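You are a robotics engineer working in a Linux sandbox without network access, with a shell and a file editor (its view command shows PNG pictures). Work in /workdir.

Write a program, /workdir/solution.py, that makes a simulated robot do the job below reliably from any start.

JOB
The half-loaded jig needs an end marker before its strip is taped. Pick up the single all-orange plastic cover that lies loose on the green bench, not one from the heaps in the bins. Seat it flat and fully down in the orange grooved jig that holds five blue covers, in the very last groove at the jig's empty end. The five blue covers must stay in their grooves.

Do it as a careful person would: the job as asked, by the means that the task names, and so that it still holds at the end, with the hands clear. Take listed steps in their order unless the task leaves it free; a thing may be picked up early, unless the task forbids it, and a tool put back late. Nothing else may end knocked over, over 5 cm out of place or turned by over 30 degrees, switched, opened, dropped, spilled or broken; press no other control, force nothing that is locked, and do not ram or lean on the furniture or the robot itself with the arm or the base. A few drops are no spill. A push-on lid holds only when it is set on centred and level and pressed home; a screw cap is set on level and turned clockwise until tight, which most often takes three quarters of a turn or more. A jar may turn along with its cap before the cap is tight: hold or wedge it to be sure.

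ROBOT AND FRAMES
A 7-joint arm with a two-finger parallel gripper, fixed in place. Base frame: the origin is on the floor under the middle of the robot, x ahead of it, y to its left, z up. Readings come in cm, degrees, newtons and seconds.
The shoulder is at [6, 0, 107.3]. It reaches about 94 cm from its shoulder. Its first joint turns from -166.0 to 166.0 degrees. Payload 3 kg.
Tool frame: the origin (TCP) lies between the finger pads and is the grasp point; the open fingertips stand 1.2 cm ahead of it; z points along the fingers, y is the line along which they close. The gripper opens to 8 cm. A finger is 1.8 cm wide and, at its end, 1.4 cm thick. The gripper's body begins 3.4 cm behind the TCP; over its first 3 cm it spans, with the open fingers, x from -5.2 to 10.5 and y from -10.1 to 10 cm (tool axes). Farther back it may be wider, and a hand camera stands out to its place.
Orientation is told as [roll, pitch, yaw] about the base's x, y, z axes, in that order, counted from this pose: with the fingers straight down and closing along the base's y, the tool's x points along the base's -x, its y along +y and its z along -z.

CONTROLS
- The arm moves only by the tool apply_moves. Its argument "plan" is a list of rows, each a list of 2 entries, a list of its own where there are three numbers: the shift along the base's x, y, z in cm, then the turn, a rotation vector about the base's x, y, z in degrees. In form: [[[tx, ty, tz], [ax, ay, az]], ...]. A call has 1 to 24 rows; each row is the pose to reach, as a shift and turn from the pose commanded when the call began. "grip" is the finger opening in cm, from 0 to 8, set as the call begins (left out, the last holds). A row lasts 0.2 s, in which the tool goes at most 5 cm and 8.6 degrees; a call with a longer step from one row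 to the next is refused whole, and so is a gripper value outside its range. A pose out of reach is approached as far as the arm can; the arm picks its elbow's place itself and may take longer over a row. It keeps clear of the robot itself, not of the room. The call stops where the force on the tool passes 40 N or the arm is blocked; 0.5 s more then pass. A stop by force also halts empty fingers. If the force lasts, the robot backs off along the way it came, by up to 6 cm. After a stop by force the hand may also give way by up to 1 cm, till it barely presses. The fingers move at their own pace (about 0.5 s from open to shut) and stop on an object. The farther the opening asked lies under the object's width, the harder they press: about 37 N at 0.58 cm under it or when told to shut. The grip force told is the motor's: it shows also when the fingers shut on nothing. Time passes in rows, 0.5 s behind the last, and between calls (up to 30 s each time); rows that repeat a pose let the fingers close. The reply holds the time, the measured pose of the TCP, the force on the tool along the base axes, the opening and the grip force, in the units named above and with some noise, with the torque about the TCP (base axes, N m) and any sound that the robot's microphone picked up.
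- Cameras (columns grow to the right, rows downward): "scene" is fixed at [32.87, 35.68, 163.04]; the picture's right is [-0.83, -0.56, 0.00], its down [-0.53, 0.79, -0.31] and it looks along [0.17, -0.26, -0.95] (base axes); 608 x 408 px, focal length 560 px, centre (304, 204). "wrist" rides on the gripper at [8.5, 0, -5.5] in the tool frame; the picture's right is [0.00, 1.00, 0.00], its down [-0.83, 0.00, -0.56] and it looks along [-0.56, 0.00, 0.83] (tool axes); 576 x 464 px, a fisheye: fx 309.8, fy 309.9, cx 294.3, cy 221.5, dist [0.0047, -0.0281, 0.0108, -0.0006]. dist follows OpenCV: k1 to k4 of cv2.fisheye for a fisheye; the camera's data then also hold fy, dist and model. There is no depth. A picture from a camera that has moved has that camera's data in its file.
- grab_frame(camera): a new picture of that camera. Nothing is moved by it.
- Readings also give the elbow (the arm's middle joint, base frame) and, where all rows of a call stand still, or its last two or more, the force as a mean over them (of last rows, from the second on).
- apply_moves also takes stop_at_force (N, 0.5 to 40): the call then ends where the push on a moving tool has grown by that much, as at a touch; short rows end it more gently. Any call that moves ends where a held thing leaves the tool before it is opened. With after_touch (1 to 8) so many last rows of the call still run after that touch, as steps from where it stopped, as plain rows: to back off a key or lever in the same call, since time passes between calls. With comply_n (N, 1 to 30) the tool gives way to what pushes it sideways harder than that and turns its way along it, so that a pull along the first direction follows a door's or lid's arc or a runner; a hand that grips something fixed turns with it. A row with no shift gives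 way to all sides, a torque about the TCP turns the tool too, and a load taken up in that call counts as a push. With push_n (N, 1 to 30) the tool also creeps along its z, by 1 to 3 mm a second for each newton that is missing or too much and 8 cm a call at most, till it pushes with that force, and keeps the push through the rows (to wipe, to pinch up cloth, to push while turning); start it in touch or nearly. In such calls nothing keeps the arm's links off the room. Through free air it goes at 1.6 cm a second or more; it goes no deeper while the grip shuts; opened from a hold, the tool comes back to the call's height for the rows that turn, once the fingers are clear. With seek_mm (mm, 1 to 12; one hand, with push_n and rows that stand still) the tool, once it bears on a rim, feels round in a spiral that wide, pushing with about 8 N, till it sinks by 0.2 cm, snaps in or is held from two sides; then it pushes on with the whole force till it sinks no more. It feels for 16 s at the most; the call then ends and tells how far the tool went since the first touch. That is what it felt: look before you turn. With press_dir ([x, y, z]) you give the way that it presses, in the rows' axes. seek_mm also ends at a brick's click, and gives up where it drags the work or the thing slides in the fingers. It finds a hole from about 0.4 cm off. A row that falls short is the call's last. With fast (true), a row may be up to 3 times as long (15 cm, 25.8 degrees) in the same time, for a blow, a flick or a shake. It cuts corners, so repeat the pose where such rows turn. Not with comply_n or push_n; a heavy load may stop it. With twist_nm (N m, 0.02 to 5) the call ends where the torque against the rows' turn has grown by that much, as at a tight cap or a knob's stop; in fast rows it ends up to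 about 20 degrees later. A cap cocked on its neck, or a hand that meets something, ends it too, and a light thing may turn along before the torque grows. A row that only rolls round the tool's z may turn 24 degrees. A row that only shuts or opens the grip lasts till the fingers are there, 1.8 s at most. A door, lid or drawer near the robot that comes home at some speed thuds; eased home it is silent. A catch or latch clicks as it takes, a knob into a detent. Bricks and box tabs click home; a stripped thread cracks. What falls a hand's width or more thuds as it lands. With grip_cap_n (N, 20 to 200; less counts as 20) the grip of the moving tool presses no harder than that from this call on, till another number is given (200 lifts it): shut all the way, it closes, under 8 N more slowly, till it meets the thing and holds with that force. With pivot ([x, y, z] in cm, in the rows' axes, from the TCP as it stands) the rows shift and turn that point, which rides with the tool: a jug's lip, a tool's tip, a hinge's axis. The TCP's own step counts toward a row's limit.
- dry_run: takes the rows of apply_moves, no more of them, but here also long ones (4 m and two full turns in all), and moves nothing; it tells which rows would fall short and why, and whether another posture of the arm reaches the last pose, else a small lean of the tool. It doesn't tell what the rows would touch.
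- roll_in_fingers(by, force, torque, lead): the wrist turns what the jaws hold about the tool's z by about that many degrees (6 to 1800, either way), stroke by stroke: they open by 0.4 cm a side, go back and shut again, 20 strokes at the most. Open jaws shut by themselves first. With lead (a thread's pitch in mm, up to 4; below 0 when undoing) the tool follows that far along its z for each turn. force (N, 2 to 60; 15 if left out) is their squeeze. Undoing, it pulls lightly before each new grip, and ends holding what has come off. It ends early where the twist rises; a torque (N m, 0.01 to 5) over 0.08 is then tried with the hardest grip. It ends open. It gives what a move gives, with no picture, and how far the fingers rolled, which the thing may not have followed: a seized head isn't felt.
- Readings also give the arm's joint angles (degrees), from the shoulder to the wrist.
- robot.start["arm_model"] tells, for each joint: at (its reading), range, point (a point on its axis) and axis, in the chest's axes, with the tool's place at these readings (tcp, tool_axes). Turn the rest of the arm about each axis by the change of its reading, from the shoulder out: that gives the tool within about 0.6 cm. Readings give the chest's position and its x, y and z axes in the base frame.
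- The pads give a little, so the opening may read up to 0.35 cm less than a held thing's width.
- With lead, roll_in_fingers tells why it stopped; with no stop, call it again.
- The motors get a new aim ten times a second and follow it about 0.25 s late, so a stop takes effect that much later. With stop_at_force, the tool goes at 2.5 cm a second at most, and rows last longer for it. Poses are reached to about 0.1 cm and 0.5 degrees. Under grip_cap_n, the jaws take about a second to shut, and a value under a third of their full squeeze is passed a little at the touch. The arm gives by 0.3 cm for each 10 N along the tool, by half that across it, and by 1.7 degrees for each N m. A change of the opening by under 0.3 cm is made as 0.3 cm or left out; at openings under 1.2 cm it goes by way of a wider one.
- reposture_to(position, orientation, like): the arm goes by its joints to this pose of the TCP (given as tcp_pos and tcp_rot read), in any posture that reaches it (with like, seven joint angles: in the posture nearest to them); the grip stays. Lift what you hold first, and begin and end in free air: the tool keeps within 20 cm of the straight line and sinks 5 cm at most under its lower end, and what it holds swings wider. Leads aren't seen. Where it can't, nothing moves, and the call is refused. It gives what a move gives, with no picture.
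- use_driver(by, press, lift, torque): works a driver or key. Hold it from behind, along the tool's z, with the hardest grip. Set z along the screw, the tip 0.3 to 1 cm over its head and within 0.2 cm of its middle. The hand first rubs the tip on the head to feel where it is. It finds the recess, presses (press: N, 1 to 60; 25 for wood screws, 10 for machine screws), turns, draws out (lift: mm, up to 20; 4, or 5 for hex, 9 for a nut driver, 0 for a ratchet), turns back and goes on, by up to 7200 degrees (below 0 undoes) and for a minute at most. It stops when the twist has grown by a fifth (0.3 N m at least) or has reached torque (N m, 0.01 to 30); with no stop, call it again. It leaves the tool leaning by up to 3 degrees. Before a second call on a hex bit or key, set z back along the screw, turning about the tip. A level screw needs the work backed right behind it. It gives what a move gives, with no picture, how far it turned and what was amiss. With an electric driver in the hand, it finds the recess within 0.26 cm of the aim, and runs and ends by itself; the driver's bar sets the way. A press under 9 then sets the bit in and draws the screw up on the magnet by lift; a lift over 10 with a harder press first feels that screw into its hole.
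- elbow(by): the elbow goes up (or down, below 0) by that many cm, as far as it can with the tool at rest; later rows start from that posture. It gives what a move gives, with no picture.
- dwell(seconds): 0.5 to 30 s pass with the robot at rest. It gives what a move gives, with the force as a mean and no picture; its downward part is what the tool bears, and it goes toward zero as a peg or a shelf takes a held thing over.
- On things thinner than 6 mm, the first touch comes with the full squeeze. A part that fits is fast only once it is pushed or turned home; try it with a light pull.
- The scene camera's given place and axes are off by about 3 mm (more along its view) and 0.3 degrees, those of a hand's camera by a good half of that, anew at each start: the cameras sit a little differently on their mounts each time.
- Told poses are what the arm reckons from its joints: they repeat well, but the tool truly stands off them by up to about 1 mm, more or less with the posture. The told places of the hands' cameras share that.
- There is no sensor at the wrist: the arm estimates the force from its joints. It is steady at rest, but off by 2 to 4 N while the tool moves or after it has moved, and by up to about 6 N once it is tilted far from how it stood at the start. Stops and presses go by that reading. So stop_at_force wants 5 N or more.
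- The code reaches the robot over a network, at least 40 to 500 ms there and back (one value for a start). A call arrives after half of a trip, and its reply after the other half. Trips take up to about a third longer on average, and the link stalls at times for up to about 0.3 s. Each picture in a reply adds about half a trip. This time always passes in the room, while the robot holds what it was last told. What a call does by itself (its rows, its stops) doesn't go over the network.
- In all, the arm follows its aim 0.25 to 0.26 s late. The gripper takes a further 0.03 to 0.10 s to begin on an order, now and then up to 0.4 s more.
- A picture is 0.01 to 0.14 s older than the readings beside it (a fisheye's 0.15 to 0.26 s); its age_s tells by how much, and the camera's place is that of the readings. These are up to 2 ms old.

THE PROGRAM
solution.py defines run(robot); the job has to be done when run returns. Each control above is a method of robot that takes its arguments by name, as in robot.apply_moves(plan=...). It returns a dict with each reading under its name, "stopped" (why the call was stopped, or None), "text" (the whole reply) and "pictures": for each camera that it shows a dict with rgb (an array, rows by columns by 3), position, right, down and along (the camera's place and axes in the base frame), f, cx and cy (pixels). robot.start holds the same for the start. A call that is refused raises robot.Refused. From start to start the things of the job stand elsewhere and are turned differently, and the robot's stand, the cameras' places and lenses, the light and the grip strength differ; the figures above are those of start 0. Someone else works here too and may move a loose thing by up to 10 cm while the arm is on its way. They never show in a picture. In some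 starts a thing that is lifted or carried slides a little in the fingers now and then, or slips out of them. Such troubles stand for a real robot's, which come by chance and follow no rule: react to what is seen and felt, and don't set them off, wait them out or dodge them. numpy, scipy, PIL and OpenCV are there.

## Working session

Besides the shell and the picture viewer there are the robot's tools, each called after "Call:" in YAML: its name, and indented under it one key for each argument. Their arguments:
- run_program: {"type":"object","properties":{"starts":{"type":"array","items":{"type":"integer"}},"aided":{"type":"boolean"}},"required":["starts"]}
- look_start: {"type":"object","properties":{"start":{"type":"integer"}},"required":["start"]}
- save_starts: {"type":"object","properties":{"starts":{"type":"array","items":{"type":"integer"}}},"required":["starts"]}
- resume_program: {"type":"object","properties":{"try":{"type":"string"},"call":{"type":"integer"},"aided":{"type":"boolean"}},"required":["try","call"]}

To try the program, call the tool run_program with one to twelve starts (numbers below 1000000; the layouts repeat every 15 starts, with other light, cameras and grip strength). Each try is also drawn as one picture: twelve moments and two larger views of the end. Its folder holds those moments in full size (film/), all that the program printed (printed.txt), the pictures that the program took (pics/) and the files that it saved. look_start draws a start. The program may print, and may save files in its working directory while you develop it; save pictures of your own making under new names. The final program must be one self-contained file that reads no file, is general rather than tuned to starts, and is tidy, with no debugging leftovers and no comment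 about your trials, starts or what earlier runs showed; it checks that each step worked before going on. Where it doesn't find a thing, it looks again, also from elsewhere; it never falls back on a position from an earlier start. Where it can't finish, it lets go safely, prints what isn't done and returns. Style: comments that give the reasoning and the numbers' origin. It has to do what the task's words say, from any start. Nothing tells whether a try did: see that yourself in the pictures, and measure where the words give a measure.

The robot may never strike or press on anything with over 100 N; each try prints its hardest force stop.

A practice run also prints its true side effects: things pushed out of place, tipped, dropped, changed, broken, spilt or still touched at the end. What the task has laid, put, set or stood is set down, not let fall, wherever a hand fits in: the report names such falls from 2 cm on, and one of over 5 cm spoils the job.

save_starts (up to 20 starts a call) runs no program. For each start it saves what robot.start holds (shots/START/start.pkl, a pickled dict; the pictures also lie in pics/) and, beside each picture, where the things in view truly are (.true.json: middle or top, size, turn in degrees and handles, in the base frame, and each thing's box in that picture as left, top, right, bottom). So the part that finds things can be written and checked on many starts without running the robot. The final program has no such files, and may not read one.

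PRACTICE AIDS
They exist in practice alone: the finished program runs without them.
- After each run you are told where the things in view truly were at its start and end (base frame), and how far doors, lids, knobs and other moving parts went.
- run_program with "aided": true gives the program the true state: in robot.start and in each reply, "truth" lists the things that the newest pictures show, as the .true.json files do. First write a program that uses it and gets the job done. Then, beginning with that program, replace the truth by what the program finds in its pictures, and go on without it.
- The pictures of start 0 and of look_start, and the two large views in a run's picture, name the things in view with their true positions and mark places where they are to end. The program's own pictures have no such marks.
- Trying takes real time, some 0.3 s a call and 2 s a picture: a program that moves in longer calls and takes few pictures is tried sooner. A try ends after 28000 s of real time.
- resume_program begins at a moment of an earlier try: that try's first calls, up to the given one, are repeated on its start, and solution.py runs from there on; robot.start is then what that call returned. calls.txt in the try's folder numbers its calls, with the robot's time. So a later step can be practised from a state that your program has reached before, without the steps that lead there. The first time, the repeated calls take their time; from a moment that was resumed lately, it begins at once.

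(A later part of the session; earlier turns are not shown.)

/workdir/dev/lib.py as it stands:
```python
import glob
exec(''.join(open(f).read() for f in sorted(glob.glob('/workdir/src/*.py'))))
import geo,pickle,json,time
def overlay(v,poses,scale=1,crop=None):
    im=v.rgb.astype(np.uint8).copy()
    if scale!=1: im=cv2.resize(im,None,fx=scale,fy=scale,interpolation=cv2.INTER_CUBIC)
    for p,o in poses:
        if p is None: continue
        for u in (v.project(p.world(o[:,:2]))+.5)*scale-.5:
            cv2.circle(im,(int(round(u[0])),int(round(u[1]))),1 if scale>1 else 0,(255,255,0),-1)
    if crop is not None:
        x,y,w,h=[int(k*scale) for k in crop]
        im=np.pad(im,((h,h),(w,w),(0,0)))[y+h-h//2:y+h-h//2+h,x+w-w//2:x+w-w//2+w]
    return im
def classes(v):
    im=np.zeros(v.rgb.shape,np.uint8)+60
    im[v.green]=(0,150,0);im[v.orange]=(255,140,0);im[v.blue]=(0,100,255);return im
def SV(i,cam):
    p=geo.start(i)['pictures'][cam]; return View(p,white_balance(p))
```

```bash
cd /workdir; cat src/40_job.py
```

```text
# ---------------------------------------------------------------- the job

# Heights of the fingertips over the bench.
CARRY_H = 4.3           # the body passes 0.7 cm over a bin's rim, and a slip falls under 5 cm
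HOVER_H = 11.0          # the fingers too are well over the bins
SURVEY_H = 25.0         # the wrist camera takes in jig, cover and bin together

# Openings of the fingers.
ENDS_OPEN = 7.6         # 0.7 cm to spare at each end of the cover
GROOVE_OPEN = 7.0       # the fingertips still stand on the jig's 7.2 cm top
PINCH_OPEN = 3.5

ATTEMPTS = 16


class Unfinished(Exception):
    """The job cannot go on."""


class Job:
    def __init__(self, robot):
        self.hand = Hand(robot)
        self.bench = BENCH_Z
        self.site = None
        self.cover = None       # where it was last known to be
        self.rest = None        # the hand's pose at the last pick from the bench
        self.tumbled = False    # it has fallen or sat badly, so it may be upside down
        self.face_down = False
        self.blocked = False    # the hand met something on its way down to it

    @property
    def jig(self):
        return self.site.jig

    # ------------------------------------------------------------ getting about

    def level(self, height):
        """The TCP's z when the fingertips are this high over the bench."""
        return self.bench + TIP + height

    def at(self, xy, height):
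        return np.append(xy[:2], self.level(height))

    def rise(self, height):
        if self.hand.position[2] < self.level(height) - 0.1:
            self.hand.to_height(self.level(height))

    def travel(self, xy, height, yaw, pitch=0.0, **options):
        """Take the empty hand there over the bins."""
        self.rise(HOVER_H)
        arrived = self.hand.move(self.at(xy, max(height, HOVER_H)), yaw, pitch, **options)
        return arrived and (height >= HOVER_H or self.hand.to_height(self.level(height)))

    def jig_yaw(self, xy):
        """The yaw along the jig, if possible with the camera toward its blue end."""
        options = (self.hand.reachable_yaw(xy, self.jig.yaw + turn) for turn in (0, 180))
        return next(yaw for yaw in options if yaw is not None)

    def holds(self):
        """The opening reads up to 0.35 cm under the cover's length."""
        return abs(self.hand.opening - COVER_L) < 0.6

    # ------------------------------------------------------------ looking

    def survey(self, xy):
        """Look down on a place with both cameras, and bring the map of the bins up to date."""
        self.travel(xy, SURVEY_H, self.jig_yaw(xy), grip=8.0)
        wrist, scene = self.hand.look(), self.hand.look("scene")
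        self.site.update(scene, wrist, self.hand.measured - [0, 0, TIP])
        return wrist, scene

    def survey_jig(self):
        return self.survey(self.jig.world([3.0, 0])[:2])[0]

    def find_jig(self):
        """Find the jig, moving the arm about if it is in the way, and measure it from above."""
        hand = self.hand
        scene = hand.look("scene")
        centre = scene.position + scene.axes[2] * (self.bench - scene.position[2]) / scene.axes[2][2]
        for offset in (None, (0, 0), (-8, 18), (-8, -18), (-22, 0), (12, 0)):
            if offset is not None:
                self.travel(centre[:2] + offset, SURVEY_H, hand.yaw)
                scene = hand.look("scene")
            self.cover = self.cover or find_cover_on_bench(scene, centre, self.bench)
            jig = find_jig(scene, centre, self.bench) or find_jig(hand.look(), centre, self.bench)
            if jig is None:
                continue
            self.site = Site(jig)
            jig = find_jig(self.survey_jig(), jig.xy, self.bench, 20.0)
            log('   jig', jig)
            if jig is not None:
                self.site.jig, self.bench = jig, jig.z - JIG_H
                return
        raise Unfinished("the jig with the five blue covers was not found")

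    def inspect_jig(self, index=-1):
        """The cover if it is on or against the jig, as seen from low over that groove."""
        spot = groove(self.jig, index).xy
        if np.linalg.norm(self.hand.position[:2] - spot) < 1.0:
            self.hand.move(self.at(self.hand.position, CARRY_H), step=1.0)
            self.hand.move(self.at(spot, CARRY_H), self.jig_yaw(spot), grip=8.0)
        else:
            self.travel(spot, CARRY_H, self.jig_yaw(spot), grip=8.0)
        view = self.hand.look()
        self.site.jig = refine_jig(view, self.jig, (0.6, 0.3, 0.2)) or self.jig
        cover = find_cover_by_jig(view, self.jig)
        log('   inspect', cover, cover and self.jig.local(cover.xy))
        return cover

    def search_bench(self, xy):
        """The cover if it lies free on the bench, as seen from high over xy.

        A distant sighting counts only once the wrist camera has confirmed it from above.
        """
        for _ in range(2):
            wrist, scene = self.survey(xy)
            cover = find_cover_on_bench(wrist, xy, self.bench, self.jig)
            if cover and np.linalg.norm(cover.xy - xy) < 13:
                return cover
            cover = cover or find_cover_on_bench(scene, xy, self.bench, self.jig)
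            if cover is None:
                break
            xy = cover.xy
        return None

    def find_cover(self):
        """Seek the cover where it was last, then on the jig, then all round."""
        last = self.cover.xy if self.cover else self.jig.xy
        cover = self.search_bench(last) or self.inspect_jig() or self.inspect_jig(BLUE_COUNT)
        for bearing in range(0, 360, 60):
            spot = last + 16 * heading(self.jig.yaw + bearing)
            if cover is None and 35 < np.linalg.norm(spot - SHOULDER) < REACH:
                cover = self.search_bench(spot)
        if cover is None:
            raise Unfinished("the loose orange cover was not found")
        self.cover = cover

    def sight_cover(self):
        """Measure the cover on the bench from close by. Gives the view, or None if it is gone."""
        view = self.hand.look()
        guess = Pose(*self.cover.xy, self.bench + COVER_RIM, self.cover.yaw)
        freedom = (1, 1, 0.05, 8, 1e-3)
        cover = fit_cover(view, guess, freedom)
        if cover is None:
            guess = find_cover_on_bench(view, guess.xy, self.bench, self.jig, 16.0)
            cover = guess and (fit_cover(view, guess, freedom) or guess)
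        log('   cover', cover)
        self.cover = cover or self.cover
        return cover and view

    # ------------------------------------------------------------ making room

    def best_grip(self, cover, on_jig):
        """The room and the yaw for the grip that is due: by the ends, or across to turn it over."""
        axis, opening = (cover.yaw, PINCH_OPEN) if self.face_down else (cover.yaw + 90, ENDS_OPEN)
        yaws = [self.hand.reachable_yaw(cover.xy, axis + turn) for turn in (0, 180)]
        grips = [(self.site.room(Pose(*cover.xy, 0, yaw), opening, on_jig), yaw) for yaw in yaws if yaw is not None]
        # With room to spare either way, the smaller turn to the jig's yaw wins.
        return max(grips, key=lambda grip: min(grip[0], 2.0) - abs(wrap(grip[1] - self.jig.yaw)) / 400)

    def plan_drag(self):
        """Where the shut fingers can press on the cover, and the shift to a place with room."""
        site, cover = self.site, self.cover
        on_jig = site.on_jig(cover)
        leans = (0.0, 15.0) if np.linalg.norm(cover.xy - SHOULDER) > REACH - 1 else (0.0,)
        presses = []
        for along, across in lattice(-2.1, 2.1, -0.7, 0.7, 0.7):
            xy = cover.world([along, across])[:2]
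            if on_jig and site.jig_distance(xy) > -0.5:
                continue   # a press on an overhang would tip it off
            for lean in leans:
                for yaw in range(0, 360, 10):
                    press = Pose(*xy, 0, self.hand.reachable_yaw(xy, yaw), lean)
                    room = -1 if press.yaw is None else site.room(press, 0, on_jig)
                    if room > 0:
                        presses.append((min(room, 1.2) - 0.2 * abs(along) - abs(across) - lean / 30, room, press))
        presses = sorted(presses, key=lambda entry: -entry[0])[:40]

        def shifted(pose, shift):
            return replace(pose, x=pose.x + shift[0], y=pose.y + shift[1])

        outline = cover.world(COVER_OUTLINE[:, :2])[:, :2]
        obstacle = site.blue_distance if on_jig else site.jig_distance
        gap = min(obstacle(outline).min(), 0.5)
        for shift in sorted(lattice(-14, 14, -14, 14, 1.0), key=np.linalg.norm):
            goal, way = shifted(cover, shift), np.linspace(0, shift, 9)[1:]
            # No gap may shrink on the way, unless it is ample.
            if (np.linalg.norm(shift) < (1 if on_jig else 3) or not site.is_open_place(goal, on_jig)
                    or self.best_grip(goal, on_jig)[0] < (0.3 if on_jig else 1.5)
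                    or min(obstacle(outline + step).min() for step in way) < gap):
                continue
            for _, room, press in presses:
                if all(site.room(shifted(press, step), 0, on_jig) >= min(room, 0.6) for step in way):
                    return press, shift
        return None

    def drag_clear(self):
        """Draw the cover under the shut fingertips to where it can be gripped, if there is a way."""
        plan = self.plan_drag()
        log('   DRAG', plan)
        if plan is None:
            return False
        (press, shift), hand = plan, self.hand
        # Leaning, the fingertips touch with their rear edge.
        lean = np.radians(press.slope)
        xy = press.xy - (FINGER_W / 2 * np.cos(lean) - TIP * np.sin(lean)) * heading(press.yaw) * (lean > 0)
        clear_h = self.cover.z - self.bench + (1.0 if abs(self.cover.slope) < 5 else 1.8)
        self.travel(xy, HOVER_H, press.yaw, press.slope, grip=0.0)
        # The descent ends short of the bench, so a touch means that the cover is there.
        if hand.to_height(self.level(clear_h), stop_at_force=8.0) and hand.feel_down(self.level(0.15)):
            hand.wipe(xy + shift)
            self.cover = replace(self.cover, x=self.cover.x + shift[0], y=self.cover.y + shift[1])
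        return True

    # ------------------------------------------------------------ picking up

    def come_down(self, yaw, opening):
        """Straddle the cover on the bench with the fingertips just touching.

        It is looked at anew at each height, since it may be moved meanwhile. Gives the
        last view, or None if the cover is no longer there or something is in the way.
        """
        hand = self.hand
        axis = round(wrap(yaw - self.cover.yaw, 180) / 90) * 90
        self.travel(self.cover.xy, HOVER_H, yaw, grip=opening)
        for height in (CARRY_H, 0.9, 0.0, None):
            planned = self.cover
            view = self.sight_cover()
            turn = wrap(self.cover.yaw + axis - hand.yaw, 180)
            if view is None or np.linalg.norm(self.cover.xy - planned.xy) > 1.2 or abs(turn) > 15:
                log('MOVED')
                return None
            if height is None:
                return view
            free = hand.move(np.append(self.cover.xy, hand.position[2]), hand.yaw + turn, step=1.0)
            if height:
                free = free and hand.to_height(self.level(height), stop_at_force=8.0)
            else:
                touch = hand.feel_down(self.level(-0.8))
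                # The bench's height is known to 0.3 cm, and anything lying on it is thicker.
                free = free and touch is not None and touch < self.level(0.45)
                self.bench = touch - TIP if free else self.bench
            if not free:
                log('BLOCKED')
                self.blocked = True
                return None

    def pick_from_bench(self, yaw):
        view = self.come_down(yaw, ENDS_OPEN)
        if view is None:
            return False
        self.rest = Pose(*self.hand.position, self.hand.yaw)
        self.face_down = self.tumbled and shows_keel(view, self.cover)
        return not self.face_down and self.take()

    def pick_from_jig(self, yaw):
        hand = self.hand
        self.travel(self.cover.xy, HOVER_H, yaw, grip=GROOVE_OPEN)
        if not hand.to_height(self.level(JIG_H + 1.2), stop_at_force=8.0):
            self.blocked = True
            return False
        touch = hand.feel_down(self.level(JIG_H - 0.3))
        if touch and self.site.finger_room(Pose(*hand.position, hand.yaw), GROOVE_OPEN, True) < -0.3:
            hand.to_height(touch + 0.2)   # a finger that closed on a blue cover would roll it over
        return self.take()

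    def take(self):
        """Shut the fingers and lift. True if the cover came along."""
        self.hand.grip(0.0)
        if self.holds() and self.hand.to_height(self.level(CARRY_H), step=1.0) and self.holds():
            return True
        self.tumbled = True
        return False

    def turn_over(self, yaw):
        """Pinch the cover off centre till it rolls on its edge; let go, it settles on its keel."""
        hand = self.hand
        self.face_down = False   # the next close look tells
        if self.come_down(yaw, PINCH_OPEN) is None:
            return
        for side in (1, -1) * 3:
            hand.move(hand.position + np.append(side * 0.5 * heading(hand.yaw + 90), 0), step=0.5)
            hand.grip(0.0)
            on_edge = hand.opening < (COVER_H + COVER_W) / 2 - 0.2
            hand.grip(PINCH_OPEN)
            if on_edge:
                return

    # ------------------------------------------------------------ setting down

    def carry(self, xy, yaw):
        """Take the held cover there, low and slowly. False if it slipped out."""
        hand = self.hand
        corner = self.site.way_point(hand.position[:2], xy)
        for spot in (corner, xy):
            if not (hand.move(self.at(spot, CARRY_H), yaw, step=1.5) and self.holds()):
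                return False
        return True

    def lay_aside(self):
        """Set the held cover down where it was taken from the bench."""
        hand = self.hand
        self.rise(CARRY_H)
        if self.rest and self.carry(self.rest.xy, hand.reachable_yaw(self.rest.xy, self.rest.yaw)):
            hand.to_height(self.level(0.8), stop_at_force=8.0)
        hand.feel_down(self.level(-0.5))
        hand.grip(ENDS_OPEN)

    def place(self):
        """Lay the held cover in the last groove. Gives the TCP's z with the fingertips on the jig."""
        hand = self.hand
        # From 1 cm past the groove, the jig's end and the cover both show against the bench.
        stage = self.jig.world([GROOVES[-1] + 1.0, 0])[:2]
        if not self.carry(stage, self.jig_yaw(stage)):
            return None
        view = hand.look()
        jig = refine_jig(view, self.jig, (1.0, 0.6, 0.3, 0.2))
        log('   jig', jig)
        if jig is None:
            self.lay_aside()
            self.find_jig()
            return None
        self.site.jig = jig
        # The camera's error in height shows in the jig, and is the same for the cover.
        height = hand.measured[2] - self.level(0) + jig.z - JIG_H + COVER_RIM
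        guess = Pose(*hand.measured[:2], height, hand.yaw + 90)
        held = fit_cover(view, guess, (0.5, 0.5, 0.15, 1.0, 1.5))
        log('   held', held, held and guess.local(held.xy), held and held.yaw - guess.yaw)
        if self.tumbled and held and shows_keel(view, held):
            self.face_down = True
            self.lay_aside()
            return None
        held = held or guess
        goal = groove(jig)
        yaw = hand.yaw + wrap(goal.yaw - held.yaw, 180)
        xy = Pose(*goal.xy, 0, yaw).world(-Pose(*hand.position, hand.yaw).local(held.xy))
        if not (hand.move(self.at(xy, CARRY_H), yaw, step=1.0)
                and hand.to_height(self.level(JIG_H + 0.7), stop_at_force=8.0) and self.holds()):
            return None
        touch = hand.feel_down(self.level(JIG_H - 0.5))
        if touch is None or not self.holds():
            return None
        hand.grip(GROOVE_OPEN)
        return touch

    def looks_seated(self):
        """False if the cover is seen out of the last groove. In harsh light it may not show."""
        cover = self.inspect_jig()
        if cover is None:
            return True
        goal = groove(self.jig)
        along, across = np.abs(goal.local(cover.xy))
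        # Grooves are 1.48 cm apart, and leave a cover 0.35 cm of play each way.
        return self.site.on_jig(cover) and along < 0.7 and across < 0.4 and abs(wrap(cover.yaw - goal.yaw, 180)) < 6

    def press_home(self, jig_top):
        """Press lightly on the last groove's middle. True if a cover lies fully down in it."""
        hand = self.hand
        hand.move(self.at(groove(self.jig).xy, CARRY_H), grip=0.0)
        hand.to_height(jig_top + 0.9, stop_at_force=8.0)
        top = hand.feel_down(jig_top - 0.3)
        log('   PRESS', jig_top - self.level(0), top and top - jig_top)
        # The cover then stands 0.2 cm proud; riding on an end adds 0.15, upside down 0.2.
        return top is not None and abs(top - jig_top - (COVER_H - GROOVE_DEPTH)) < 0.11

    def let_go(self):
        """Free the hand without dropping anything, and lift it clear."""
        if self.holds():
            self.lay_aside()
        elif self.hand.opening < 2.0:
            self.hand.grip(PINCH_OPEN)
        self.rise(HOVER_H)

    # ------------------------------------------------------------ the whole

    def attempt(self):
        """Do the step that the cover's place calls for. True once the cover is seated."""
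        self.find_cover()
        on_jig = self.site.on_jig(self.cover)
        room, yaw = self.best_grip(self.cover, on_jig)
        log('ATTEMPT', self.cover, 'on_jig', on_jig, 'room', room, yaw, 'down', self.face_down, 'blocked', self.blocked)
        cramped = self.blocked or room < 0 or abs(self.cover.slope) > 5
        self.blocked = False
        if cramped and self.drag_clear():
            return False
        if self.face_down and not on_jig:
            self.turn_over(yaw)
            return False
        if not (self.pick_from_jig(yaw) if on_jig else self.pick_from_bench(yaw)):
            return False
        jig_top = self.place()
        if jig_top and self.looks_seated() and self.press_home(jig_top) and self.looks_seated():
            return True
        self.tumbled = True
        self.cover = Pose(*self.hand.position[:2], self.bench, 0)
        return False

    def do(self):
        self.find_jig()
        for _ in range(ATTEMPTS):
            if self.attempt():
                break
            self.let_go()
        else:
            raise Unfinished("the orange cover is not seated in the last groove")
        count = blue_covers_in_place(self.survey_jig(), self.jig)
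        if count < BLUE_COUNT:
            raise Unfinished(f"only {count} blue covers are seen in their grooves")


def run(robot):
    job = Job(robot)
    try:
        job.do()
        print("Done: the orange cover is seated in the last groove, the five blue ones are in theirs.")
    except (Unfinished, robot.Refused) as why:
        print("Not done:", why)
        try:
            job.let_go()
        except robot.Refused as refusal:
            print("The hand could not be cleared:", refusal)
```

```bash
cd /workdir; cat src/20_vision.py
```

```text
# ---------------------------------------------------------------- geometry

def heading(yaw):
    return np.array([np.cos(np.radians(yaw)), np.sin(np.radians(yaw))])


def wrap(angle, period=360.0):
    return (angle + period / 2) % period - period / 2


def lattice(x0, x1, y0, y1, step):
    """Points that fill a rectangle, its border included."""
    xs = np.linspace(x0, x1, max(2, round((x1 - x0) / step) + 1))
    ys = np.linspace(y0, y1, max(2, round((y1 - y0) / step) + 1))
    return np.stack(np.meshgrid(xs, ys), -1).reshape(-1, 2)


@dataclass
class Pose:
    """A thing's middle, the height of its outline, and where its long axis points.

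    The jig's axis points to its empty end. A slope above 0 lifts the end that the
    axis points to.
    """
    x: float
    y: float
    z: float
    yaw: float
    slope: float = 0.0

    @property
    def xy(self):
        return np.array([self.x, self.y])

    def world(self, local):
        """Base-frame points for points (along, across) in the thing's own plane."""
        local = np.asarray(local, float)
        along, across = local[..., :1], local[..., 1:]
        rise = np.radians(self.slope)
        xy = self.xy + along * np.cos(rise) * heading(self.yaw) + across * heading(self.yaw + 90)
        return np.concatenate([xy, self.z + along * np.sin(rise)], -1)

    def local(self, points):
        offset = np.asarray(points, float)[..., :2] - self.xy
        return np.stack([offset @ heading(self.yaw), offset @ heading(self.yaw + 90)], -1)


def box_distance(pose, length, width, points):
    """Distance of points from a rectangle, below 0 inside it."""
    out = np.abs(pose.local(points)) - [length / 2, width / 2]
    return np.linalg.norm(np.maximum(out, 0), axis=-1) + np.minimum(out.max(-1), 0)


def jig_outline():
    """Points and outward normals on the long sides and the four ears of the jig's top.

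    The notches between the ears are left out: a cover beside one would pass for its edge.
    """
    rows = []
    for side in (-1, 1):
        rows += [(x, side * JIG_W / 2, 0, side) for x in np.linspace(-7.8, 7.8, 40)]
        for ear in (-1, 1):
            rows += [(side * JIG_L / 2, ear * y, side, 0) for y in np.linspace(2.35, 3.15, 9)]
    return np.array(rows, float)


def cover_outline():
    """Points and outward normals on the cover's rim: two straights, two half circles."""
    radius, straight = COVER_W / 2, (COVER_L - COVER_W) / 2
    rows = []
    for side in (-1, 1):
        rows += [(x, side * radius, 0, side) for x in np.linspace(-straight, straight, 25)]
        for angle in np.linspace(-70, 70, 15):
            nx, ny = heading(angle)
            rows.append((side * (straight + radius * nx), radius * ny, side * nx, ny))
    return np.array(rows, float)


JIG_OUTLINE, COVER_OUTLINE = jig_outline(), cover_outline()


# ---------------------------------------------------------------- pictures

def white_balance(picture):
    """Channel gains that make the picture's dull parts (floor, arm, fingers) grey."""
    rgb = cv2.blur(np.asarray(picture["rgb"], np.float32)[..., :3], (5, 5)).reshape(-1, 3)
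    high, low = rgb.max(1), rgb.min(1)
    dull = rgb[(high - low < 0.35 * high) & (high > 50) & (high < 235)]
    if len(dull) < 2000:
        return np.ones(3, np.float32)
    return np.median(dull.mean(1, keepdims=True) / dull, axis=0)


class View:
    """One picture: its camera model and its colour classes."""

    def __init__(self, picture, gains):
        self.cam = picture
        self.position = np.array(picture["position"], float)
        self.axes = np.array([picture["right"], picture["down"], picture["along"]], float)
        self.rgb = np.asarray(picture["rgb"], np.float32)[..., :3] * gains
        self.r, self.g, self.b = cv2.split(cv2.GaussianBlur(self.rgb, (0, 0), 0.7))

    def project(self, points):
        x, y, z = np.moveaxis((np.asarray(points, float) - self.position) @ self.axes.T, -1, 0)
        radius = np.hypot(x, y) + 1e-9
        if self.cam.get("model") == "fisheye":
            angle = np.arctan2(radius, z)
            bend = sum(k * angle ** (2 * i + 2) for i, k in enumerate(self.cam["dist"]))
            scale = np.where(angle < 1.4, angle * (1 + bend), 9.0) / radius
        else:
            scale = 1 / np.maximum(z, 1e-3)
        return np.stack([self.cam["cx"] + self.cam["f"] * scale * x,
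                         self.cam["cy"] + self.cam.get("fy", self.cam["f"]) * scale * y], -1)

    def sample(self, image, points):
        """An image's values at a 2-D array of base-frame points; 0 outside the picture."""
        pixels = self.project(points).astype(np.float32)
        return cv2.remap(image.astype(np.float32), pixels[..., 0], pixels[..., 1], cv2.INTER_LINEAR)

    # The classes are ratios between channels, so that exposure matters little. Orange is
    # kept wide, since it turns pale yellow where it is overexposed.
    @cached_property
    def orange(self):
        r, g, b = self.r, self.g, self.b
        return (r - b > 0.13 * r + 10) & (r - g > 0.15 * (r - b)) & (g - b > -0.1 * r)

    @cached_property
    def blue(self):
        return (self.b - self.r > 0.2 * self.b + 10) & (self.b - self.g > 0.08 * (self.b - self.r))

    @cached_property
    def bin_blue(self):
        """The bins' blue has less green in it than the covers' film."""
        return self.blue & (self.g - self.r < 0.55 * (self.b - self.r))

    @cached_property
    def lit_blue(self):
        """Bright enough for a bin's rim; its walls, which seem wider from above, are darker."""
        return self.b > 0.8 * np.percentile(self.b[self.bin_blue], 70) if self.bin_blue.any() else self.blue

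    @cached_property
    def green(self):
        return (self.g - self.r > 0.15 * self.g + 3) & (self.g > self.b)

    @cached_property
    def linear(self):
        """The colours in linear light (display gamma 2.2), where white sheen just adds."""
        return (self.rgb / 255) ** 2.2

    @cached_property
    def warmth(self):
        """High on lit orange; low on the jig's shaded walls, the bench and its glare."""
        r, _, b = cv2.split(self.linear)
        return r - b

    @cached_property
    def hue(self):
        """0 for red, 1 for yellow."""
        r, g, b = cv2.split(cv2.GaussianBlur(self.linear, (0, 0), 1.0))
        return (g - b) / np.maximum(r - b, 1e-4)


class TopView:
    """A square, level patch of the world as a View shows it."""

    def __init__(self, view, centre, z, half, cell):
        self.view, self.cell, self.z = view, cell, z
        self.corner = np.asarray(centre, float)[:2] - half
        ticks = np.arange(0, 2 * half + cell / 2, cell)
        self.xy = self.corner + np.stack(np.meshgrid(ticks, ticks), -1)
        points = np.dstack([self.xy, np.full(self.xy.shape[:2], z)])
        self.pixels = view.project(points).astype(np.float32)

    def warp(self, image):
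        return cv2.remap(image.astype(np.float32), self.pixels, None, cv2.INTER_LINEAR)

    def mask(self, image):
        return self.warp(image) > 0.5

    def at(self, image, points):
        """Values of a top-view image at base-frame points."""
        index = np.rint((points[..., :2] - self.corner) / self.cell).astype(int)
        index = np.clip(index, 0, len(image) - 1)
        return image[index[..., 1], index[..., 0]]

    def disc(self, radius):
        size = 2 * round(radius / self.cell) + 1
        return cv2.getStructuringElement(cv2.MORPH_ELLIPSE, (size, size))

    def grown(self, mask, radius):
        return cv2.dilate(mask.astype(np.uint8), self.disc(radius)) > 0

    def closed(self, mask, radius):
        return cv2.morphologyEx(mask.astype(np.uint8), cv2.MORPH_CLOSE, self.disc(radius)) > 0

    def blobs(self, mask, least, most):
        """The connected parts of a mask with an area (cm2) between these limits."""
        count, labels, stats, _ = cv2.connectedComponentsWithStats(mask.astype(np.uint8))
        areas = stats[:, cv2.CC_STAT_AREA] * self.cell ** 2
        return [labels == i for i in range(1, count) if least <= areas[i] <= most]


def find_edges(view, image, outline, pose, reach):
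    """Where `image` falls off along each normal of an outline, within `reach` of it.

    Gives the indices of the outline points that have such an edge, and its offsets.
    """
    spacing = 0.02
    steps = np.arange(-reach - 0.2, reach + 0.21, spacing)
    rays = pose.world(outline[:, None, :2] + steps[:, None] * outline[:, None, 2:])
    pixels = view.project(rays)
    in_picture = ((pixels > 1) & (pixels < np.array(image.shape[::-1]) - 2)).all((1, 2))
    level = cv2.GaussianBlur(view.sample(image, rays), (0, 0), 2.0, sigmaY=1e-3)
    fall = -np.gradient(level, axis=1)
    margin = round(0.2 / spacing)
    peak = fall[:, margin:-margin].argmax(1) + margin
    rows = np.arange(len(outline))
    inner, outer = level[rows, peak - margin], level[rows, peak + margin]
    # Contrast is judged ray by ray, as the hand's shadow takes up to 9/10 of the light.
    clear = (inner > 0.03 * np.percentile(inner, 80) + 1e-4) & (outer < 0.6 * inner)
    use = np.flatnonzero(in_picture & clear & (peak > margin) & (peak < len(steps) - margin - 1))
    return use, steps[peak[use]]


def fit_outline(view, image, outline, guess, freedom, reaches):
    """Lay an outline on the edges of `image`. Gives the pose and which points met an edge.

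    `freedom` is the prior spread of x, y, z, yaw and slope; `reaches` are the search
    distances of the rounds. A sixth unknown is how many pixels blur has moved all edges out.
    """
    first = np.array([guess.x, guess.y, guess.z, guess.yaw, guess.slope])
    pose, change = guess, np.zeros(6)
    met = np.zeros(len(outline), bool)
    for reach in reaches:
        use, offsets = find_edges(view, image, outline, pose, reach)
        met[:] = False
        if len(use) < 12:
            break
        points, normals = outline[use, :2], outline[use, 2:]
        edges = view.project(pose.world(points + offsets[:, None] * normals))
        here = view.project(pose.world(points))
        tangent = view.project(pose.world(points + normals[:, ::-1] * [0.01, -0.01])) - here
        outward = tangent[:, ::-1] * [1, -1] / np.linalg.norm(tangent, axis=1, keepdims=True)
        outward *= np.sign(((view.project(pose.world(points + 0.01 * normals)) - here) * outward).sum(1))[:, None]

        def misses(change):
            model = view.project(Pose(*(first + change[:5] * freedom)).world(points))
            return ((model - edges) * outward).sum(1) + 0.3 * change[5]

        def residuals(change):
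            miss = misses(change)   # Cauchy-damped from a pixel on, so that strays count little
            return np.concatenate([np.sign(miss) * np.sqrt(np.log1p(miss ** 2)), change])

        change = least_squares(residuals, change, max_nfev=30).x
        pose = Pose(*(first + change[:5] * freedom))
        met[use] = np.abs(misses(change)) < 1.5
    return pose, met


def find_jig(view, centre, bench, half=45.0):
    """The jig with blue covers in one half and bare grooves in the other, or None."""
    top = TopView(view, centre, bench + JIG_H, half, 0.2)
    orange, blue = top.mask(view.orange), top.mask(view.blue)
    blue = top.closed(blue, 0.5)   # bridges the ribs and the glints on the film
    solid = top.closed(orange | blue, 0.3)
    blue_part, bare_part = lattice(-7.0, -0.5, -2.5, 2.5, 0.7), lattice(0.6, 7.2, -3.0, 3.0, 0.7)
    around = JIG_OUTLINE[::3, :2] + 1.6 * JIG_OUTLINE[::3, 2:]
    best, best_score = None, 0.72
    for blob in top.blobs(blue, 22, 60):   # five covers side by side fill 7.2 x 6.2 cm
        for yaw in np.arange(0, 360, 3.0):
            middle = top.xy[blob].mean(0) - GROOVES[2] * heading(yaw)
            pose = Pose(*middle, top.z, yaw)
            score = (top.at(blue, pose.world(blue_part)).mean()
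                     * top.at(orange, pose.world(bare_part)).mean()
                     * (1 - 0.7 * top.at(solid, pose.world(around)).mean()))
            if score > best_score:
                best, best_score = pose, score
    return best and refine_jig(view, best, (1.0, 0.6, 0.3))


def refine_jig(view, guess, reaches, height_freedom=0.2):
    """The jig fitted to the edges of its top face, or None if it is not at the guess."""
    jig, met = fit_outline(view, view.warmth, JIG_OUTLINE, guess,
                           (1, 1, height_freedom, 5, 1e-3), reaches)
    nx, ny = JIG_OUTLINE[met, 2:].T
    # Both long sides and the empty end must be seen, for they fix the last groove.
    if min((ny > 0).sum(), (ny < 0).sum()) < 8 or (nx > 0).sum() < 6:
        return None
    return jig


def groove(jig, index=-1):
    """The pose of a cover that lies fully down in that groove."""
    x, y, z = jig.world([GROOVES[index], 0.0])
    return Pose(x, y, z - GROOVE_DEPTH + COVER_RIM, jig.yaw - 90)


def find_cover_on_bench(view, centre, bench, jig=None, half=45.0):
    """A lone orange bar of the cover's size with bench around it, or None.

    The covers in the bins fail this: they have no green around them.
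    """
    top = TopView(view, centre, bench + COVER_RIM, half, 0.15)
    orange, blue, green = top.mask(view.orange), top.mask(view.blue), top.mask(view.green)
    red_level, green_level = top.warp(view.r), top.warp(view.g)
    pictured = np.pad(top.mask(np.ones_like(view.r))[1:-1, 1:-1], 1)
    best, best_misfit = None, 1.0
    for blob in top.blobs(top.closed(orange, 0.15), 4.0, 13.0):   # its outline holds 7.7 cm2
        points = top.xy[blob]
        middle = points.mean(0)
        edge = top.grown(blob, 0.5) & ~blob
        ring = top.grown(blob, 2.5) & ~blob & ~edge
        # Parts of jigs make orange bars too: where cut off, beside blue covers, or as
        # side walls, which are darker than the bench. Glare may whiten much of the
        # bench, hence only a fifth of it need be green.
        if (not pictured[edge].all() or blue[edge].mean() > 0.15 or green[ring].mean() < 0.2
                or np.median(red_level[blob]) < np.median(green_level[ring & green])
                or jig and box_distance(jig, JIG_L, JIG_W, middle) < 0.6):
            continue
        spread, axes = np.linalg.eigh(np.cov(points.T))
        width, length = np.sqrt(spread * 12) * [1.02, 1.04]   # a bar's sides, for rounded ends
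        # Blur and the cover's own side add about 0.2 cm to its width.
        misfit = np.linalg.norm([(length - COVER_L) / 1.1, (width - COVER_W - 0.2) / 0.6,
                                 (orange | blue)[ring].mean() / 0.6, np.linalg.norm(middle - centre[:2]) / 80])
        if misfit < best_misfit:
            best, best_misfit = Pose(*middle, top.z, np.degrees(np.arctan2(axes[1, 1], axes[0, 1]))), misfit
    return best


def coverness(view, jig):
    """1 where a picture has the cover's colour, 0 on the jig's top and off orange.

    The cover's plastic is redder: its hue is about 0.72 of the jig's in the same light.
    """
    bare = jig.world(lattice(0.6, 7.2, -3.3, 3.3, 0.3))[None]
    seen = view.sample(view.orange, bare) > 0.99
    if seen.sum() < 30:
        return np.zeros_like(view.r)
    jig_hue = np.percentile(view.sample(view.hue, bare)[seen], 60)
    return view.orange * np.clip((0.93 - view.hue / jig_hue) / 0.2, 0, 1)


def find_cover_by_jig(view, jig):
    """The cover on the jig, leaning on it or lying close beside it, or None.

    The camera must be low and over the jig: the hand's shade then keeps the two oranges
    from bleaching, and the jig's side walls, as red as the cover, are hidden.
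    """
    top = TopView(view, jig.xy, jig.z + COVER_RIM / 2, 14.0, 0.1)
    image = top.warp(coverness(view, jig)) * (box_distance(jig, JIG_L, JIG_W, top.xy) < 5.5)
    patch = lattice(-4, 4, -4, 4, top.cell).reshape(81, 81, 2)
    best, best_score = None, 0.4   # thin red seams, as round the blue covers, reach about 0.2
    for yaw in np.arange(0, 180, 3.0):
        outside = box_distance(Pose(0, 0, 0, yaw), COVER_L - COVER_W, 0, patch) - COVER_W / 2
        bar, fringe = outside < 0, (outside > 0.15) & (outside < 0.65)
        score = cv2.filter2D(image, -1, bar / bar.sum() - fringe / fringe.sum())
        if score.max() > best_score:
            best, best_score = Pose(*top.xy.reshape(-1, 2)[score.argmax()], top.z, yaw), score.max()
    if best is None:
        return None
    # Only a cover that lies flat on the jig is seen at its full length at this height.
    filled = min(top.at(image, best.world(side * lattice(2.3, 2.9, -0.3, 0.3, 0.1))).mean() for side in (-1, 1))
    if filled > 0.4 and box_distance(jig, JIG_L, JIG_W, best.xy) < 0:
        return best
    # Else each end that is not well over the jig is down on the bench, further along its ray.
    ends, eye = best.world([[-2.5, 0], [2.5, 0]]), view.position
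    down = box_distance(jig, JIG_L, JIG_W, ends) > -0.8
    ends[down] = eye + (ends[down] - eye) * (jig.z - JIG_H + COVER_RIM - eye[2]) / (top.z - eye[2])
    dx, dy, dz = ends[1] - ends[0]
    return Pose(*ends.mean(0), np.degrees(np.arctan2(dy, dx)), np.degrees(np.arctan2(dz, np.hypot(dx, dy))))


def fit_cover(view, guess, freedom):
    """The cover fitted to its rim against the bench, or None if it is not at the guess."""
    image = cv2.GaussianBlur(view.orange.astype(np.float32), (0, 0), 0.8)
    cover, met = fit_outline(view, image, COVER_OUTLINE, guess, freedom, (1.0, 0.5, 0.3, 0.2))
    inside = view.sample(image, cover.world(lattice(-2.4, 2.4, -0.3, 0.3, 0.2))[None])
    return cover if met.mean() > 0.55 and inside.mean() > 0.5 else None


def shows_keel(view, cover):
    """Whether a close picture shows the fine lines that run along the cover's underside."""
    along, across = np.arange(-2.2, 2.2, 0.03), np.arange(-0.9, 0.91, 0.03)
    points = cover.world(np.stack(np.meshgrid(along, across), -1))
    profile = np.log(view.sample(view.rgb[..., 1], points) + 5).mean(1)
    # The third derivative passes lines and drops the face's broad glints. It comes to
    # 0.002 at most on the face and to 0.003 or more on the underside.
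    lines = gaussian_filter1d(profile, 1.5, order=3)[np.abs(across) < 0.25]
    return np.sqrt(np.mean(lines ** 2)) > 0.0027


def blue_covers_in_place(view, jig):
    """How many of the first grooves show a blue cover from end to end."""
    strip = lattice(-2.6, 2.6, -0.35, 0.35, 0.1)
    count = 0
    for index in range(BLUE_COUNT):
        points = groove(jig, index).world(strip)[None]
        # Glints whiten parts of the film, so the test is for no orange and some blue.
        count += view.sample(view.orange, points).mean() < 0.15 and view.sample(view.blue, points).mean() > 0.3
    return count
```

```bash
cd /workdir; cat src/25_room.py; cat dev/mk.sh dev/inj.py dev/sum.sh dev/show.sh; ls dev runs
```

```text
# ---------------------------------------------------------------- room for the hand

# The hand from below as a cross of discs, (along, across) its yaw: the body lies across
# (10.1 cm each way), the camera (10.5) and the box opposite (5.2) along.
BODY_RADIUS = 2.2
BODY = np.vstack([lattice(0, 0, -8.0, 8.0, 2.0), lattice(-8.6, 3.3, 0, 0, 2.0)])
FINGER_RADIUS = np.hypot(FINGER_W, FINGER_T) / 2


class Site:
    """What stands in the hand's way: the bins for its body, the jig for its fingers."""

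    def __init__(self, jig):
        self.jig = jig
        self.centre = jig.xy
        self.rims = self.bare = False

    def update(self, scene, wrist, fingertips):
        """Take in two pictures of one moment, the wrist's from well above the bins.

        Blue is mapped at the height of a bin's rim. What is really lower falls elsewhere
        in each picture, and so is wiped out by the other one.
        """
        bench = self.jig.z - JIG_H
        far, near = (TopView(view, self.centre, bench + BIN_H, 45.0, 0.3) for view in (scene, wrist))
        rows, columns = np.indices(wrist.r.shape)
        # The wrist camera sees freely above the fingers and within 55 degrees of its axis.
        field = ((rows < wrist.project(fingertips)[1] - 10)
                 & (np.hypot(columns - wrist.cam["cx"], rows - wrist.cam["cy"]) < 0.95 * wrist.cam["f"]))
        seen = far.mask(scene.bin_blue) | near.mask(wrist.bin_blue & wrist.lit_blue)
        empty = far.mask(scene.green) | near.mask(field) & ~near.grown(near.mask(wrist.blue), 0.3)
        empty |= box_distance(self.jig, JIG_L + 5, JIG_W + 5, near.xy) < 0   # its blue covers
        self.rims = (self.rims | seen) & ~empty
        solid = np.any(near.blobs(near.closed(self.rims, 0.6), 6.0, np.inf) + [np.zeros_like(seen)], axis=0)
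        self.grid = near
        self.from_rim = cv2.distanceTransform((~solid).astype(np.uint8), cv2.DIST_L2, 5) * near.cell
        floor = TopView(wrist, self.centre, bench, 45.0, 0.3)
        self.bare |= floor.mask(wrist.green) | TopView(scene, self.centre, bench, 45.0, 0.3).mask(scene.green)

    def rim_distance(self, points):
        return self.grid.at(self.from_rim, points)

    def blue_distance(self, points):
        middle = Pose(*self.jig.world([GROOVES[BLUE_COUNT // 2], 0]), self.jig.yaw)
        return box_distance(middle, BLUE_COUNT * PITCH, COVER_L, points)

    def jig_distance(self, points):
        return box_distance(self.jig, JIG_L, JIG_W, points)

    def on_jig(self, cover):
        return cover.z > self.jig.z - GROOVE_DEPTH

    def finger_room(self, hand, opening, on_jig):
        """Gap between the fingers and the jig, or the blue covers if they work on its top."""
        offset = (opening + FINGER_T) / 2
        fingers = hand.world([[0, -offset], [0, offset]])
        return (self.blue_distance(fingers) if on_jig else self.jig_distance(fingers)).min() - FINGER_RADIUS

    def room(self, hand, opening, on_jig):
        """The least gap that the lowered hand has in this pose, its reach counted as a wall."""
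        outward = (hand.xy - SHOULDER) / np.linalg.norm(hand.xy - SHOULDER)
        # A lean (slope) takes the wrist, 21 cm above the TCP, away from the camera's side.
        reach = REACH - 21 * np.sin(np.radians(hand.slope)) * heading(hand.yaw) @ outward
        return min(self.rim_distance(hand.world(BODY)).min() - BODY_RADIUS,
                   self.finger_room(hand, opening, on_jig),
                   reach - np.linalg.norm(hand.xy - SHOULDER))

    def is_open_place(self, cover, on_jig):
        """Whether the cover could lie there well clear of other things."""
        if on_jig:
            along, across = self.jig.local(cover.xy)
            outline = cover.world(COVER_OUTLINE[:, :2])
            return along < GROOVES[-1] and abs(across) < 1.6 and self.blue_distance(outline).min() > 0.5
        return self.grid.at(self.bare, cover.world(lattice(-5.5, 5.5, -2.0, 2.0, 1.0))).mean() > 0.95

    def way_point(self, start, goal):
        """The corner of the shortest carry over the bench that spares bins and blue covers."""
        corners = (start + goal) / 2 + lattice(-16, 16, -16, 16, 1.0)[:, None]
        share = np.linspace(0, 1, 20)[:, None]
        # Closing bridges the jig and the lamps' glare, and leaves the bench's edge.
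        off_bench = self.grid.grown(~self.grid.closed(self.bare, 5.0), COVER_L / 2)
        cost = 0
        for end in (start, goal):
            points = corners + share * (end - corners)
            # At the rim's height the open fingers span 5.5 cm each way.
            too_near = 30 * np.maximum(6.3 - self.rim_distance(points), 0)
            too_near += 3 * np.maximum(COVER_L / 2 - self.blue_distance(points), 0)
            too_near += 5 * self.grid.at(off_bench, points)
            cost += np.linalg.norm(corners[:, 0] - end, axis=1) * (1 + too_near.mean(1))
        return corners[cost.argmin(), 0]


#!/bin/bash
# dev build: src + shim (+ optional extra)
cd /workdir
{ cat src/*.py; cat dev/shim.py; echo "_run=run"; echo "def run(robot): _run(Spy(robot))"; for f in "$@"; do cat $f; done; } > solution.py
python -m py_compile solution.py && echo ok
# dev: drop the cover at awkward places, K times, then let the job finish
ATTEMPTS=30
_carry=Job.carry
def _inj(self,xy,yaw):
    if not hasattr(self,'rng'):
        self.rng=np.random.default_rng(int(self.hand.robot.start['pictures']['wrist']['rgb'].sum())%100000+SEED);self.k=0
    if self.k>=K or self.face_down: return _carry(self,xy,yaw)
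    self.k+=1;r=self.rng
    while True:
        p=self.jig.world([r.uniform(*ALONG),r.uniform(*ACROSS)])[:2];y=self.hand.reachable_yaw(p,self.jig.yaw+r.uniform(-TURN,TURN))
        if y is None: continue
        h=Pose(*p,0,y)
        if self.site.rim_distance(h.world(lattice(0,0,-5.4,5.4,1))).min()<1.6: continue
        if self.site.blue_distance(h.world(lattice(0,0,-3.1,3.1,1))).min()<1.5: continue
        if self.site.room(h,7.6,False)>0 and self.site.jig_distance(p)>2: continue
        break
    self.hand.to_height(self.level(CARRY_H));
    if self.site.rim_distance(p)<6.5:
        self.hand.move(self.at(self.hand.position,9.5));self.hand.move(self.at(p,9.5),y);self.hand.to_height(self.level(CARRY_H))
    else: _carry(self,p,y)
    log('INJECT',self.k,self.jig.local(p),y-self.jig.yaw)
    self.hand.grip(8);self.hand.look()
    return False
Job.carry=_inj
#!/bin/bash
# compact view of runs: decisions with the true state at each attempt
for d in "$@"; do echo "== $d"; python3 - $d <<'P'
import sys,re
last=''
for l in open(sys.argv[1]+'/log.txt'):
    l=l.rstrip().replace('np.float64','').replace('np.float32','')
    l=re.sub(r'-?\d\.\d+e-\d+','0',l);l=re.sub(r'(\d+\.\d)\d+',lambda m:'%.2f'%float(m.group(0)),l);l=re.sub(r'Pose|[xyz]=|yaw=|slope=|[()]|array','',l)
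    if ' look ' in l: last=l.split('wrist')[-1].split('scene')[-1];n=l.split(']')[0].strip()+']';continue
    if l.startswith('  ['):
        if 'left the tool' in l or 'passe' in l or 'blocked' in l: print(l[:170])
        continue
    if l.startswith(('   cover','   jig')): continue
    if l.startswith('ATTEMPT'): print(n,l.replace('ATTEMPT','A').replace('False','-'),'|',last)
    else: print(l[:150])
P
tail -1 $d/printed.txt; done
#!/bin/bash
sed -E -e 's/np.float64//g' -e 's/([0-9]+\.[0-9]{2})[0-9]+(e-[0-9]+)?/\1/g' -e 's/ \{\}//; s/ +\[\]$//' -e "s/'stop_at_force'/saf/; s/stopped in row/row/; s/the force on the tool changed by as much/touch/" "$@"
dev:
base.py
d1.py
draft_job.py
e1.py
e2.py
e3.py
e4.py
f1.py
faces.pkl
geo.py
inj.py
lib.py
m1.py
m2.py
m3.py
m4.py
m5.py
m_scene_0.png
m_scene_8.png
m_wrist_0.png
m_wrist_8.png
mk.sh
mont.py
o.png
o1.png
old_job_width.py
p.py
quiet.py
r1.py
r2.py
r3.py
r4.py
r5.py
r6.py
s1.py
shim.py
show.sh
sum.sh
t1.py
t2.py
t3.py
t4.py
t5.py
v1.py
v2.py
v3.py
v4.py

runs:
002_start0
003_start0
004_start0
004_start1
005_start0
005_start1
005_start2
005_start3
005_start4
005_start7
008_start0
008_start3
009_start0
009_start1
009_start10
009_start11
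009_start12
009_start13
009_start14
009_start17
009_start5
009_start6
009_start8
009_start9
010_start0
010_start17
011_start0
011_start1
011_start5
011_start6
012_start0
012_start12
012_start17
012_start18
012_start19
012_start20
012_start21
012_start22
012_start23
012_start24
012_start5
012_start6
013_start0
014_start0
014_start13
014_start2
014_start3
014_start8
014_start9
015_start19
015_start21
015_start22
015_start5
016_start21
016_start26
016_start27
016_start5
```

```bash
cd /workdir; cat dev/shim.py; cat dev/d1.py; grep -n -A7 "DRAG" runs/016_start26/log.txt | bash dev/show.sh | cut -c1-260 | head -60
```

```text
# ---- dev shim
import builtins, pickle
_L=open('log.txt','w')
def log(*a): builtins.print(*a,file=_L,flush=True)
class Spy:
    def __init__(s,r): s.r=r;s.start=r.start;s.Refused=r.Refused;s.n=0;s.truth={};s.note(r.start)
    def note(s,r):
        for t in r.get('truth',[]) or []:
            if t['name']!='plastic cover': s.truth[t['name'].split()[0]+(t['name'][-1] if 'jig number' in t['name'] else '')]=t
        s.fresh=any(t['name'].startswith('filmless') for t in r.get('truth',[]) or [])
    def tr(s):
        c=s.truth.get('filmless');g=s.truth.get('tenth')
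        if not c or not g: return ''
        G=Pose(*g['top'],g['yaw']);l=G.local(c['centre'])
        return 'T%s %s y%d t%d z%s rel(%.1f,%.1f)'%('' if s.fresh else '(old)',c['centre'],c['yaw'],c['tilt'],c['foot_top_z'],*l)
    def __getattr__(s,n):
        f=getattr(s.r,n)
        def call(**k):
            r=f(**k);s.n+=1
            if n=='grab_frame':
                s.note(r);pickle.dump(r,open('f%03d.pkl'%s.n,'wb'));log('  [%d] look'%s.n,k['camera'],s.tr())
            elif 'tcp_pos' in r:
                log('  [%d] t=%.0f'%(s.n,r['clock']),r['tcp_pos'],r['tcp_rot'],'F',r['contact_force'],'w',r['width'],r['gripper_force'],{a:b for a,b in k.items() if a!='plan'},(r['stopped'] or '')[:60],[l for l in r['text'].split('\n') if 'sound' in l or 'heard' in l])
            return r
        return call
from m1 import *
import lib,inspect
src=open('../src/20_vision.py').read();a=src.index('def find_cover_on_bench');b=src.index('def coverness')
exec(src[a:b].replace("        if misfit < best_misfit:","        print('   cand',points.mean(0).round(1),round(length,1),round(width,1),round(clutter,2),round(green[ring].mean(),2),round(misfit,2))\n        if misfit < best_misfit:"))
for run,n,c in [('015_start5',6,(40,65)),('015_start5',7,(40,65)),('015_start5',9,(69,78)),('015_start5',10,(69,78)),('015_start21',34,(16,66)),('015_start21',35,(16,66)),('015_start21',37,(27,62))]:
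    v,T=frame(run,n);print(run,n);find_cover_on_bench(v,c,76,45)
v,T=frame('015_start21',31);jig=refine_jig(v,Pose(19.5,64.3,77.6,145.4),(.6,.3))
P=jig.world(lattice(0.6,8,-2,2,.15)).reshape(28,50,3)
np.set_printoptions(linewidth=250,suppress=True)
print(v.sample(v.hue,P).mean(0).round(2))
for k in range(3): print(v.sample(np.asarray(v.cam['rgb'])[...,k],P).mean(0).round().astype(int))
39:   DRAG (Pose(x=(20.63), y=(66.04), z=0, yaw=(130.0), slope=0.0), array([ 4., -2.]))
40-  [31] t=41 [20.62, 66.01, 88.22] [0.1, 0.1, 130.0] F [0.4, 1.0, 1.3] w 0.0 24.1 {'grip': 0.0}
41-  [32] t=46 [20.64, 66.03, 78.6] [0.1, 0.1, 130.0] F [-1.8, -0.5, 1.3] w 0.0 24.0 {saf: 8.0}
42-  [33] t=51 [20.62, 66.03, 77.68] [0.1, 0.1, 130.0] F [0.7, -2.2, 2.5] w 0.0 24.2 {saf: 6.0} row 20: touch
43-  [34] t=52 [22.53, 65.1, 77.73] [0.0, -0.3, 129.5] F [1.6, -1.0, -1.4] w 0.0 0.0 {'push_n': 7.0} row 7: the force on the tool passed its limit at
44-  [35] t=54 [22.31, 65.22, 79.75] [-0.1, -0.3, 129.7] F [0.6, -1.2, -0.8] w 0.0 0.0
45-  [36] t=56 [22.31, 65.22, 79.75] [-0.1, -0.3, 129.7] F [0.6, -1.1, -0.8] w 3.5 0.0 {'grip': 3.5}
46-  [37] t=57 [22.25, 65.23, 88.21] [0.0, -0.3, 129.6] F [0.9, 0.2, -1.1] w 3.5 0.0
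--
79:   DRAG (Pose(x=(22.92), y=(64.48), z=0, yaw=(60.0), slope=0.0), array([ 5., -3.]))
80-  [63] t=94 [22.9, 64.51, 88.2] [0.1, 0.2, 59.9] F [0.6, -0.3, 1.6] w 0.0 22.0 {'grip': 0.0}
81-  [64] t=98 [22.85, 64.49, 78.59] [0.1, 0.2, 60.0] F [-0.3, -1.9, 2.7] w 0.0 22.0 {saf: 8.0}
82-  [65] t=103 [22.82, 64.5, 77.71] [0.1, 0.2, 60.0] F [-0.6, -1.2, 2.4] w 0.0 22.4 {saf: 6.0} row 22: touch
83-  [66] t=106 [26.09, 62.58, 77.68] [0.3, 0.4, 59.9] F [-0.5, -1.2, 2.9] w 0.02 0.2 {'push_n': 7.0} row 12: the force on the tool passed its limit at
84-  [67] t=107 [25.99, 62.62, 79.69] [-0.2, 0.2, 60.0] F [-0.2, -0.9, 0.5] w 0.0 0.0
85-  [68] t=109 [25.99, 62.63, 79.68] [-0.2, 0.2, 60.0] F [-0.4, -1.0, 0.6] w 3.5 0.0 {'grip': 3.5}
86-  [69] t=110 [25.98, 62.6, 88.17] [-0.2, 0.2, 60.0] F [0.9, -0.4, 0.3] w 3.5 0.1
--
91:   DRAG (Pose(x=(24.41), y=(63.65), z=0, yaw=(60.0), slope=0.0), array([ 2., -3.]))
92-  [73] t=117 [24.44, 63.62, 88.18] [0.1, -0.4, 60.2] F [-0.9, -2.3, -1.0] w 0.0 23.6 {'grip': 0.0}
93-  [74] t=122 [24.47, 63.61, 78.58] [0.1, -0.4, 60.2] F [-0.7, -1.2, 0.5] w 0.0 23.2 {saf: 8.0}
94-  [75] t=126 [24.47, 63.64, 77.72] [0.1, -0.4, 60.2] F [0.1, -0.9, 2.8] w 0.0 23.3 {saf: 6.0} row 19: touch
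95-  [76] t=129 [26.4, 60.76, 77.7] [-0.1, -0.4, 60.1] F [-2.2, 1.6, 7.0] w 0.0 23.2 {'push_n': 7.0}
96-  [77] t=130 [26.48, 60.6, 79.34] [-0.2, -0.3, 60.2] F [-0.4, -0.5, -1.7] w 0.0 23.7
97-  [78] t=132 [26.47, 60.6, 79.34] [-0.2, -0.3, 60.2] F [-0.5, -0.6, -1.7] w 3.5 0.0 {'grip': 3.5}
98-  [79] t=134 [26.39, 60.61, 88.24] [-0.2, -0.3, 60.1] F [0.8, -1.4, 0.0] w 3.5 0.1
--
103:   DRAG (Pose(x=(25.60), y=(62.15), z=0, yaw=(50.0), slope=0.0), array([ 0., -3.]))
104-  [83] t=141 [25.53, 62.19, 88.25] [0.0, 0.3, 50.0] F [0.4, -2.0, 1.5] w 0.0 23.8 {'grip': 0.0}
105-  [84] t=145 [25.57, 62.21, 78.61] [-0.1, 0.3, 50.1] F [-0.2, -1.1, 1.0] w 0.0 24.4 {saf: 8.0}
106-  [85] t=150 [25.54, 62.2, 77.7] [0.0, 0.3, 50.1] F [0.3, -1.9, 1.8] w 0.0 24.1 {saf: 6.0} row 20: touch
107-  [86] t=152 [25.65, 60.95, 77.71] [0.0, 0.1, 50.1] F [-1.7, -0.6, 2.8] w 0.0 0.0 {'push_n': 7.0} row 6: the force on the tool passed its limit at
108-  [87] t=153 [25.54, 61.01, 79.72] [0.1, 0.1, 50.1] F [-0.9, -1.6, -1.0] w 0.0 0.1
109-  [88] t=154 [25.54, 61.01, 79.72] [0.1, 0.1, 50.1] F [-0.8, -1.7, -0.9] w 3.5 0.1 {'grip': 3.5}
110-  [89] t=156 [25.57, 60.99, 88.23] [0.1, 0.1, 50.1] F [1.3, -1.2, 0.2] w 3.5 0.1
--
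144:   DRAG (Pose(x=(17.78), y=(65.40), z=0, yaw=(110.0), slope=0.0), array([ 6., -1.]))
145-  [116] t=194 [17.83, 65.4, 88.19] [0.2, -0.3, 109.9] F [-0.6, -1.1, 1.2] w 0.0 24.0 {'grip': 0.0}
146-  [117] t=199 [17.85, 65.4, 78.61] [0.2, -0.3, 110.1] F [-1.8, -1.2, 1.9] w 0.0 24.2 {saf: 8.0}
147-  [118] t=204 [17.87, 65.36, 77.71] [0.2, -0.3, 110.0] F [0.7, -1.9, 2.6] w 0.0 24.5 {saf: 6.0} row 21: touch
148-  [119] t=206 [19.61, 65.05, 77.72] [0.3, -0.3, 110.1] F [-1.8, -1.1, 3.3] w 0.0 0.0 {'push_n': 7.0} row 7: the force on the tool passed its limit at
149-  [120] t=207 [19.56, 65.17, 79.69] [0.3, -0.4, 110.1] F [-0.2, -1.8, 0.5] w 0.0 0.1
150-  [121] t=208 [19.56, 65.16, 79.68] [-0.1, -0.8, 110.1] F [0.9, -2.2, 0.2] w 3.5 0.1 {'grip': 3.5}
151-  [122] t=210 [19.63, 65.13, 88.18] [-0.1, -0.8, 110.1] F [-1.3, -1.4, 0.0] w 3.5 0.1
```

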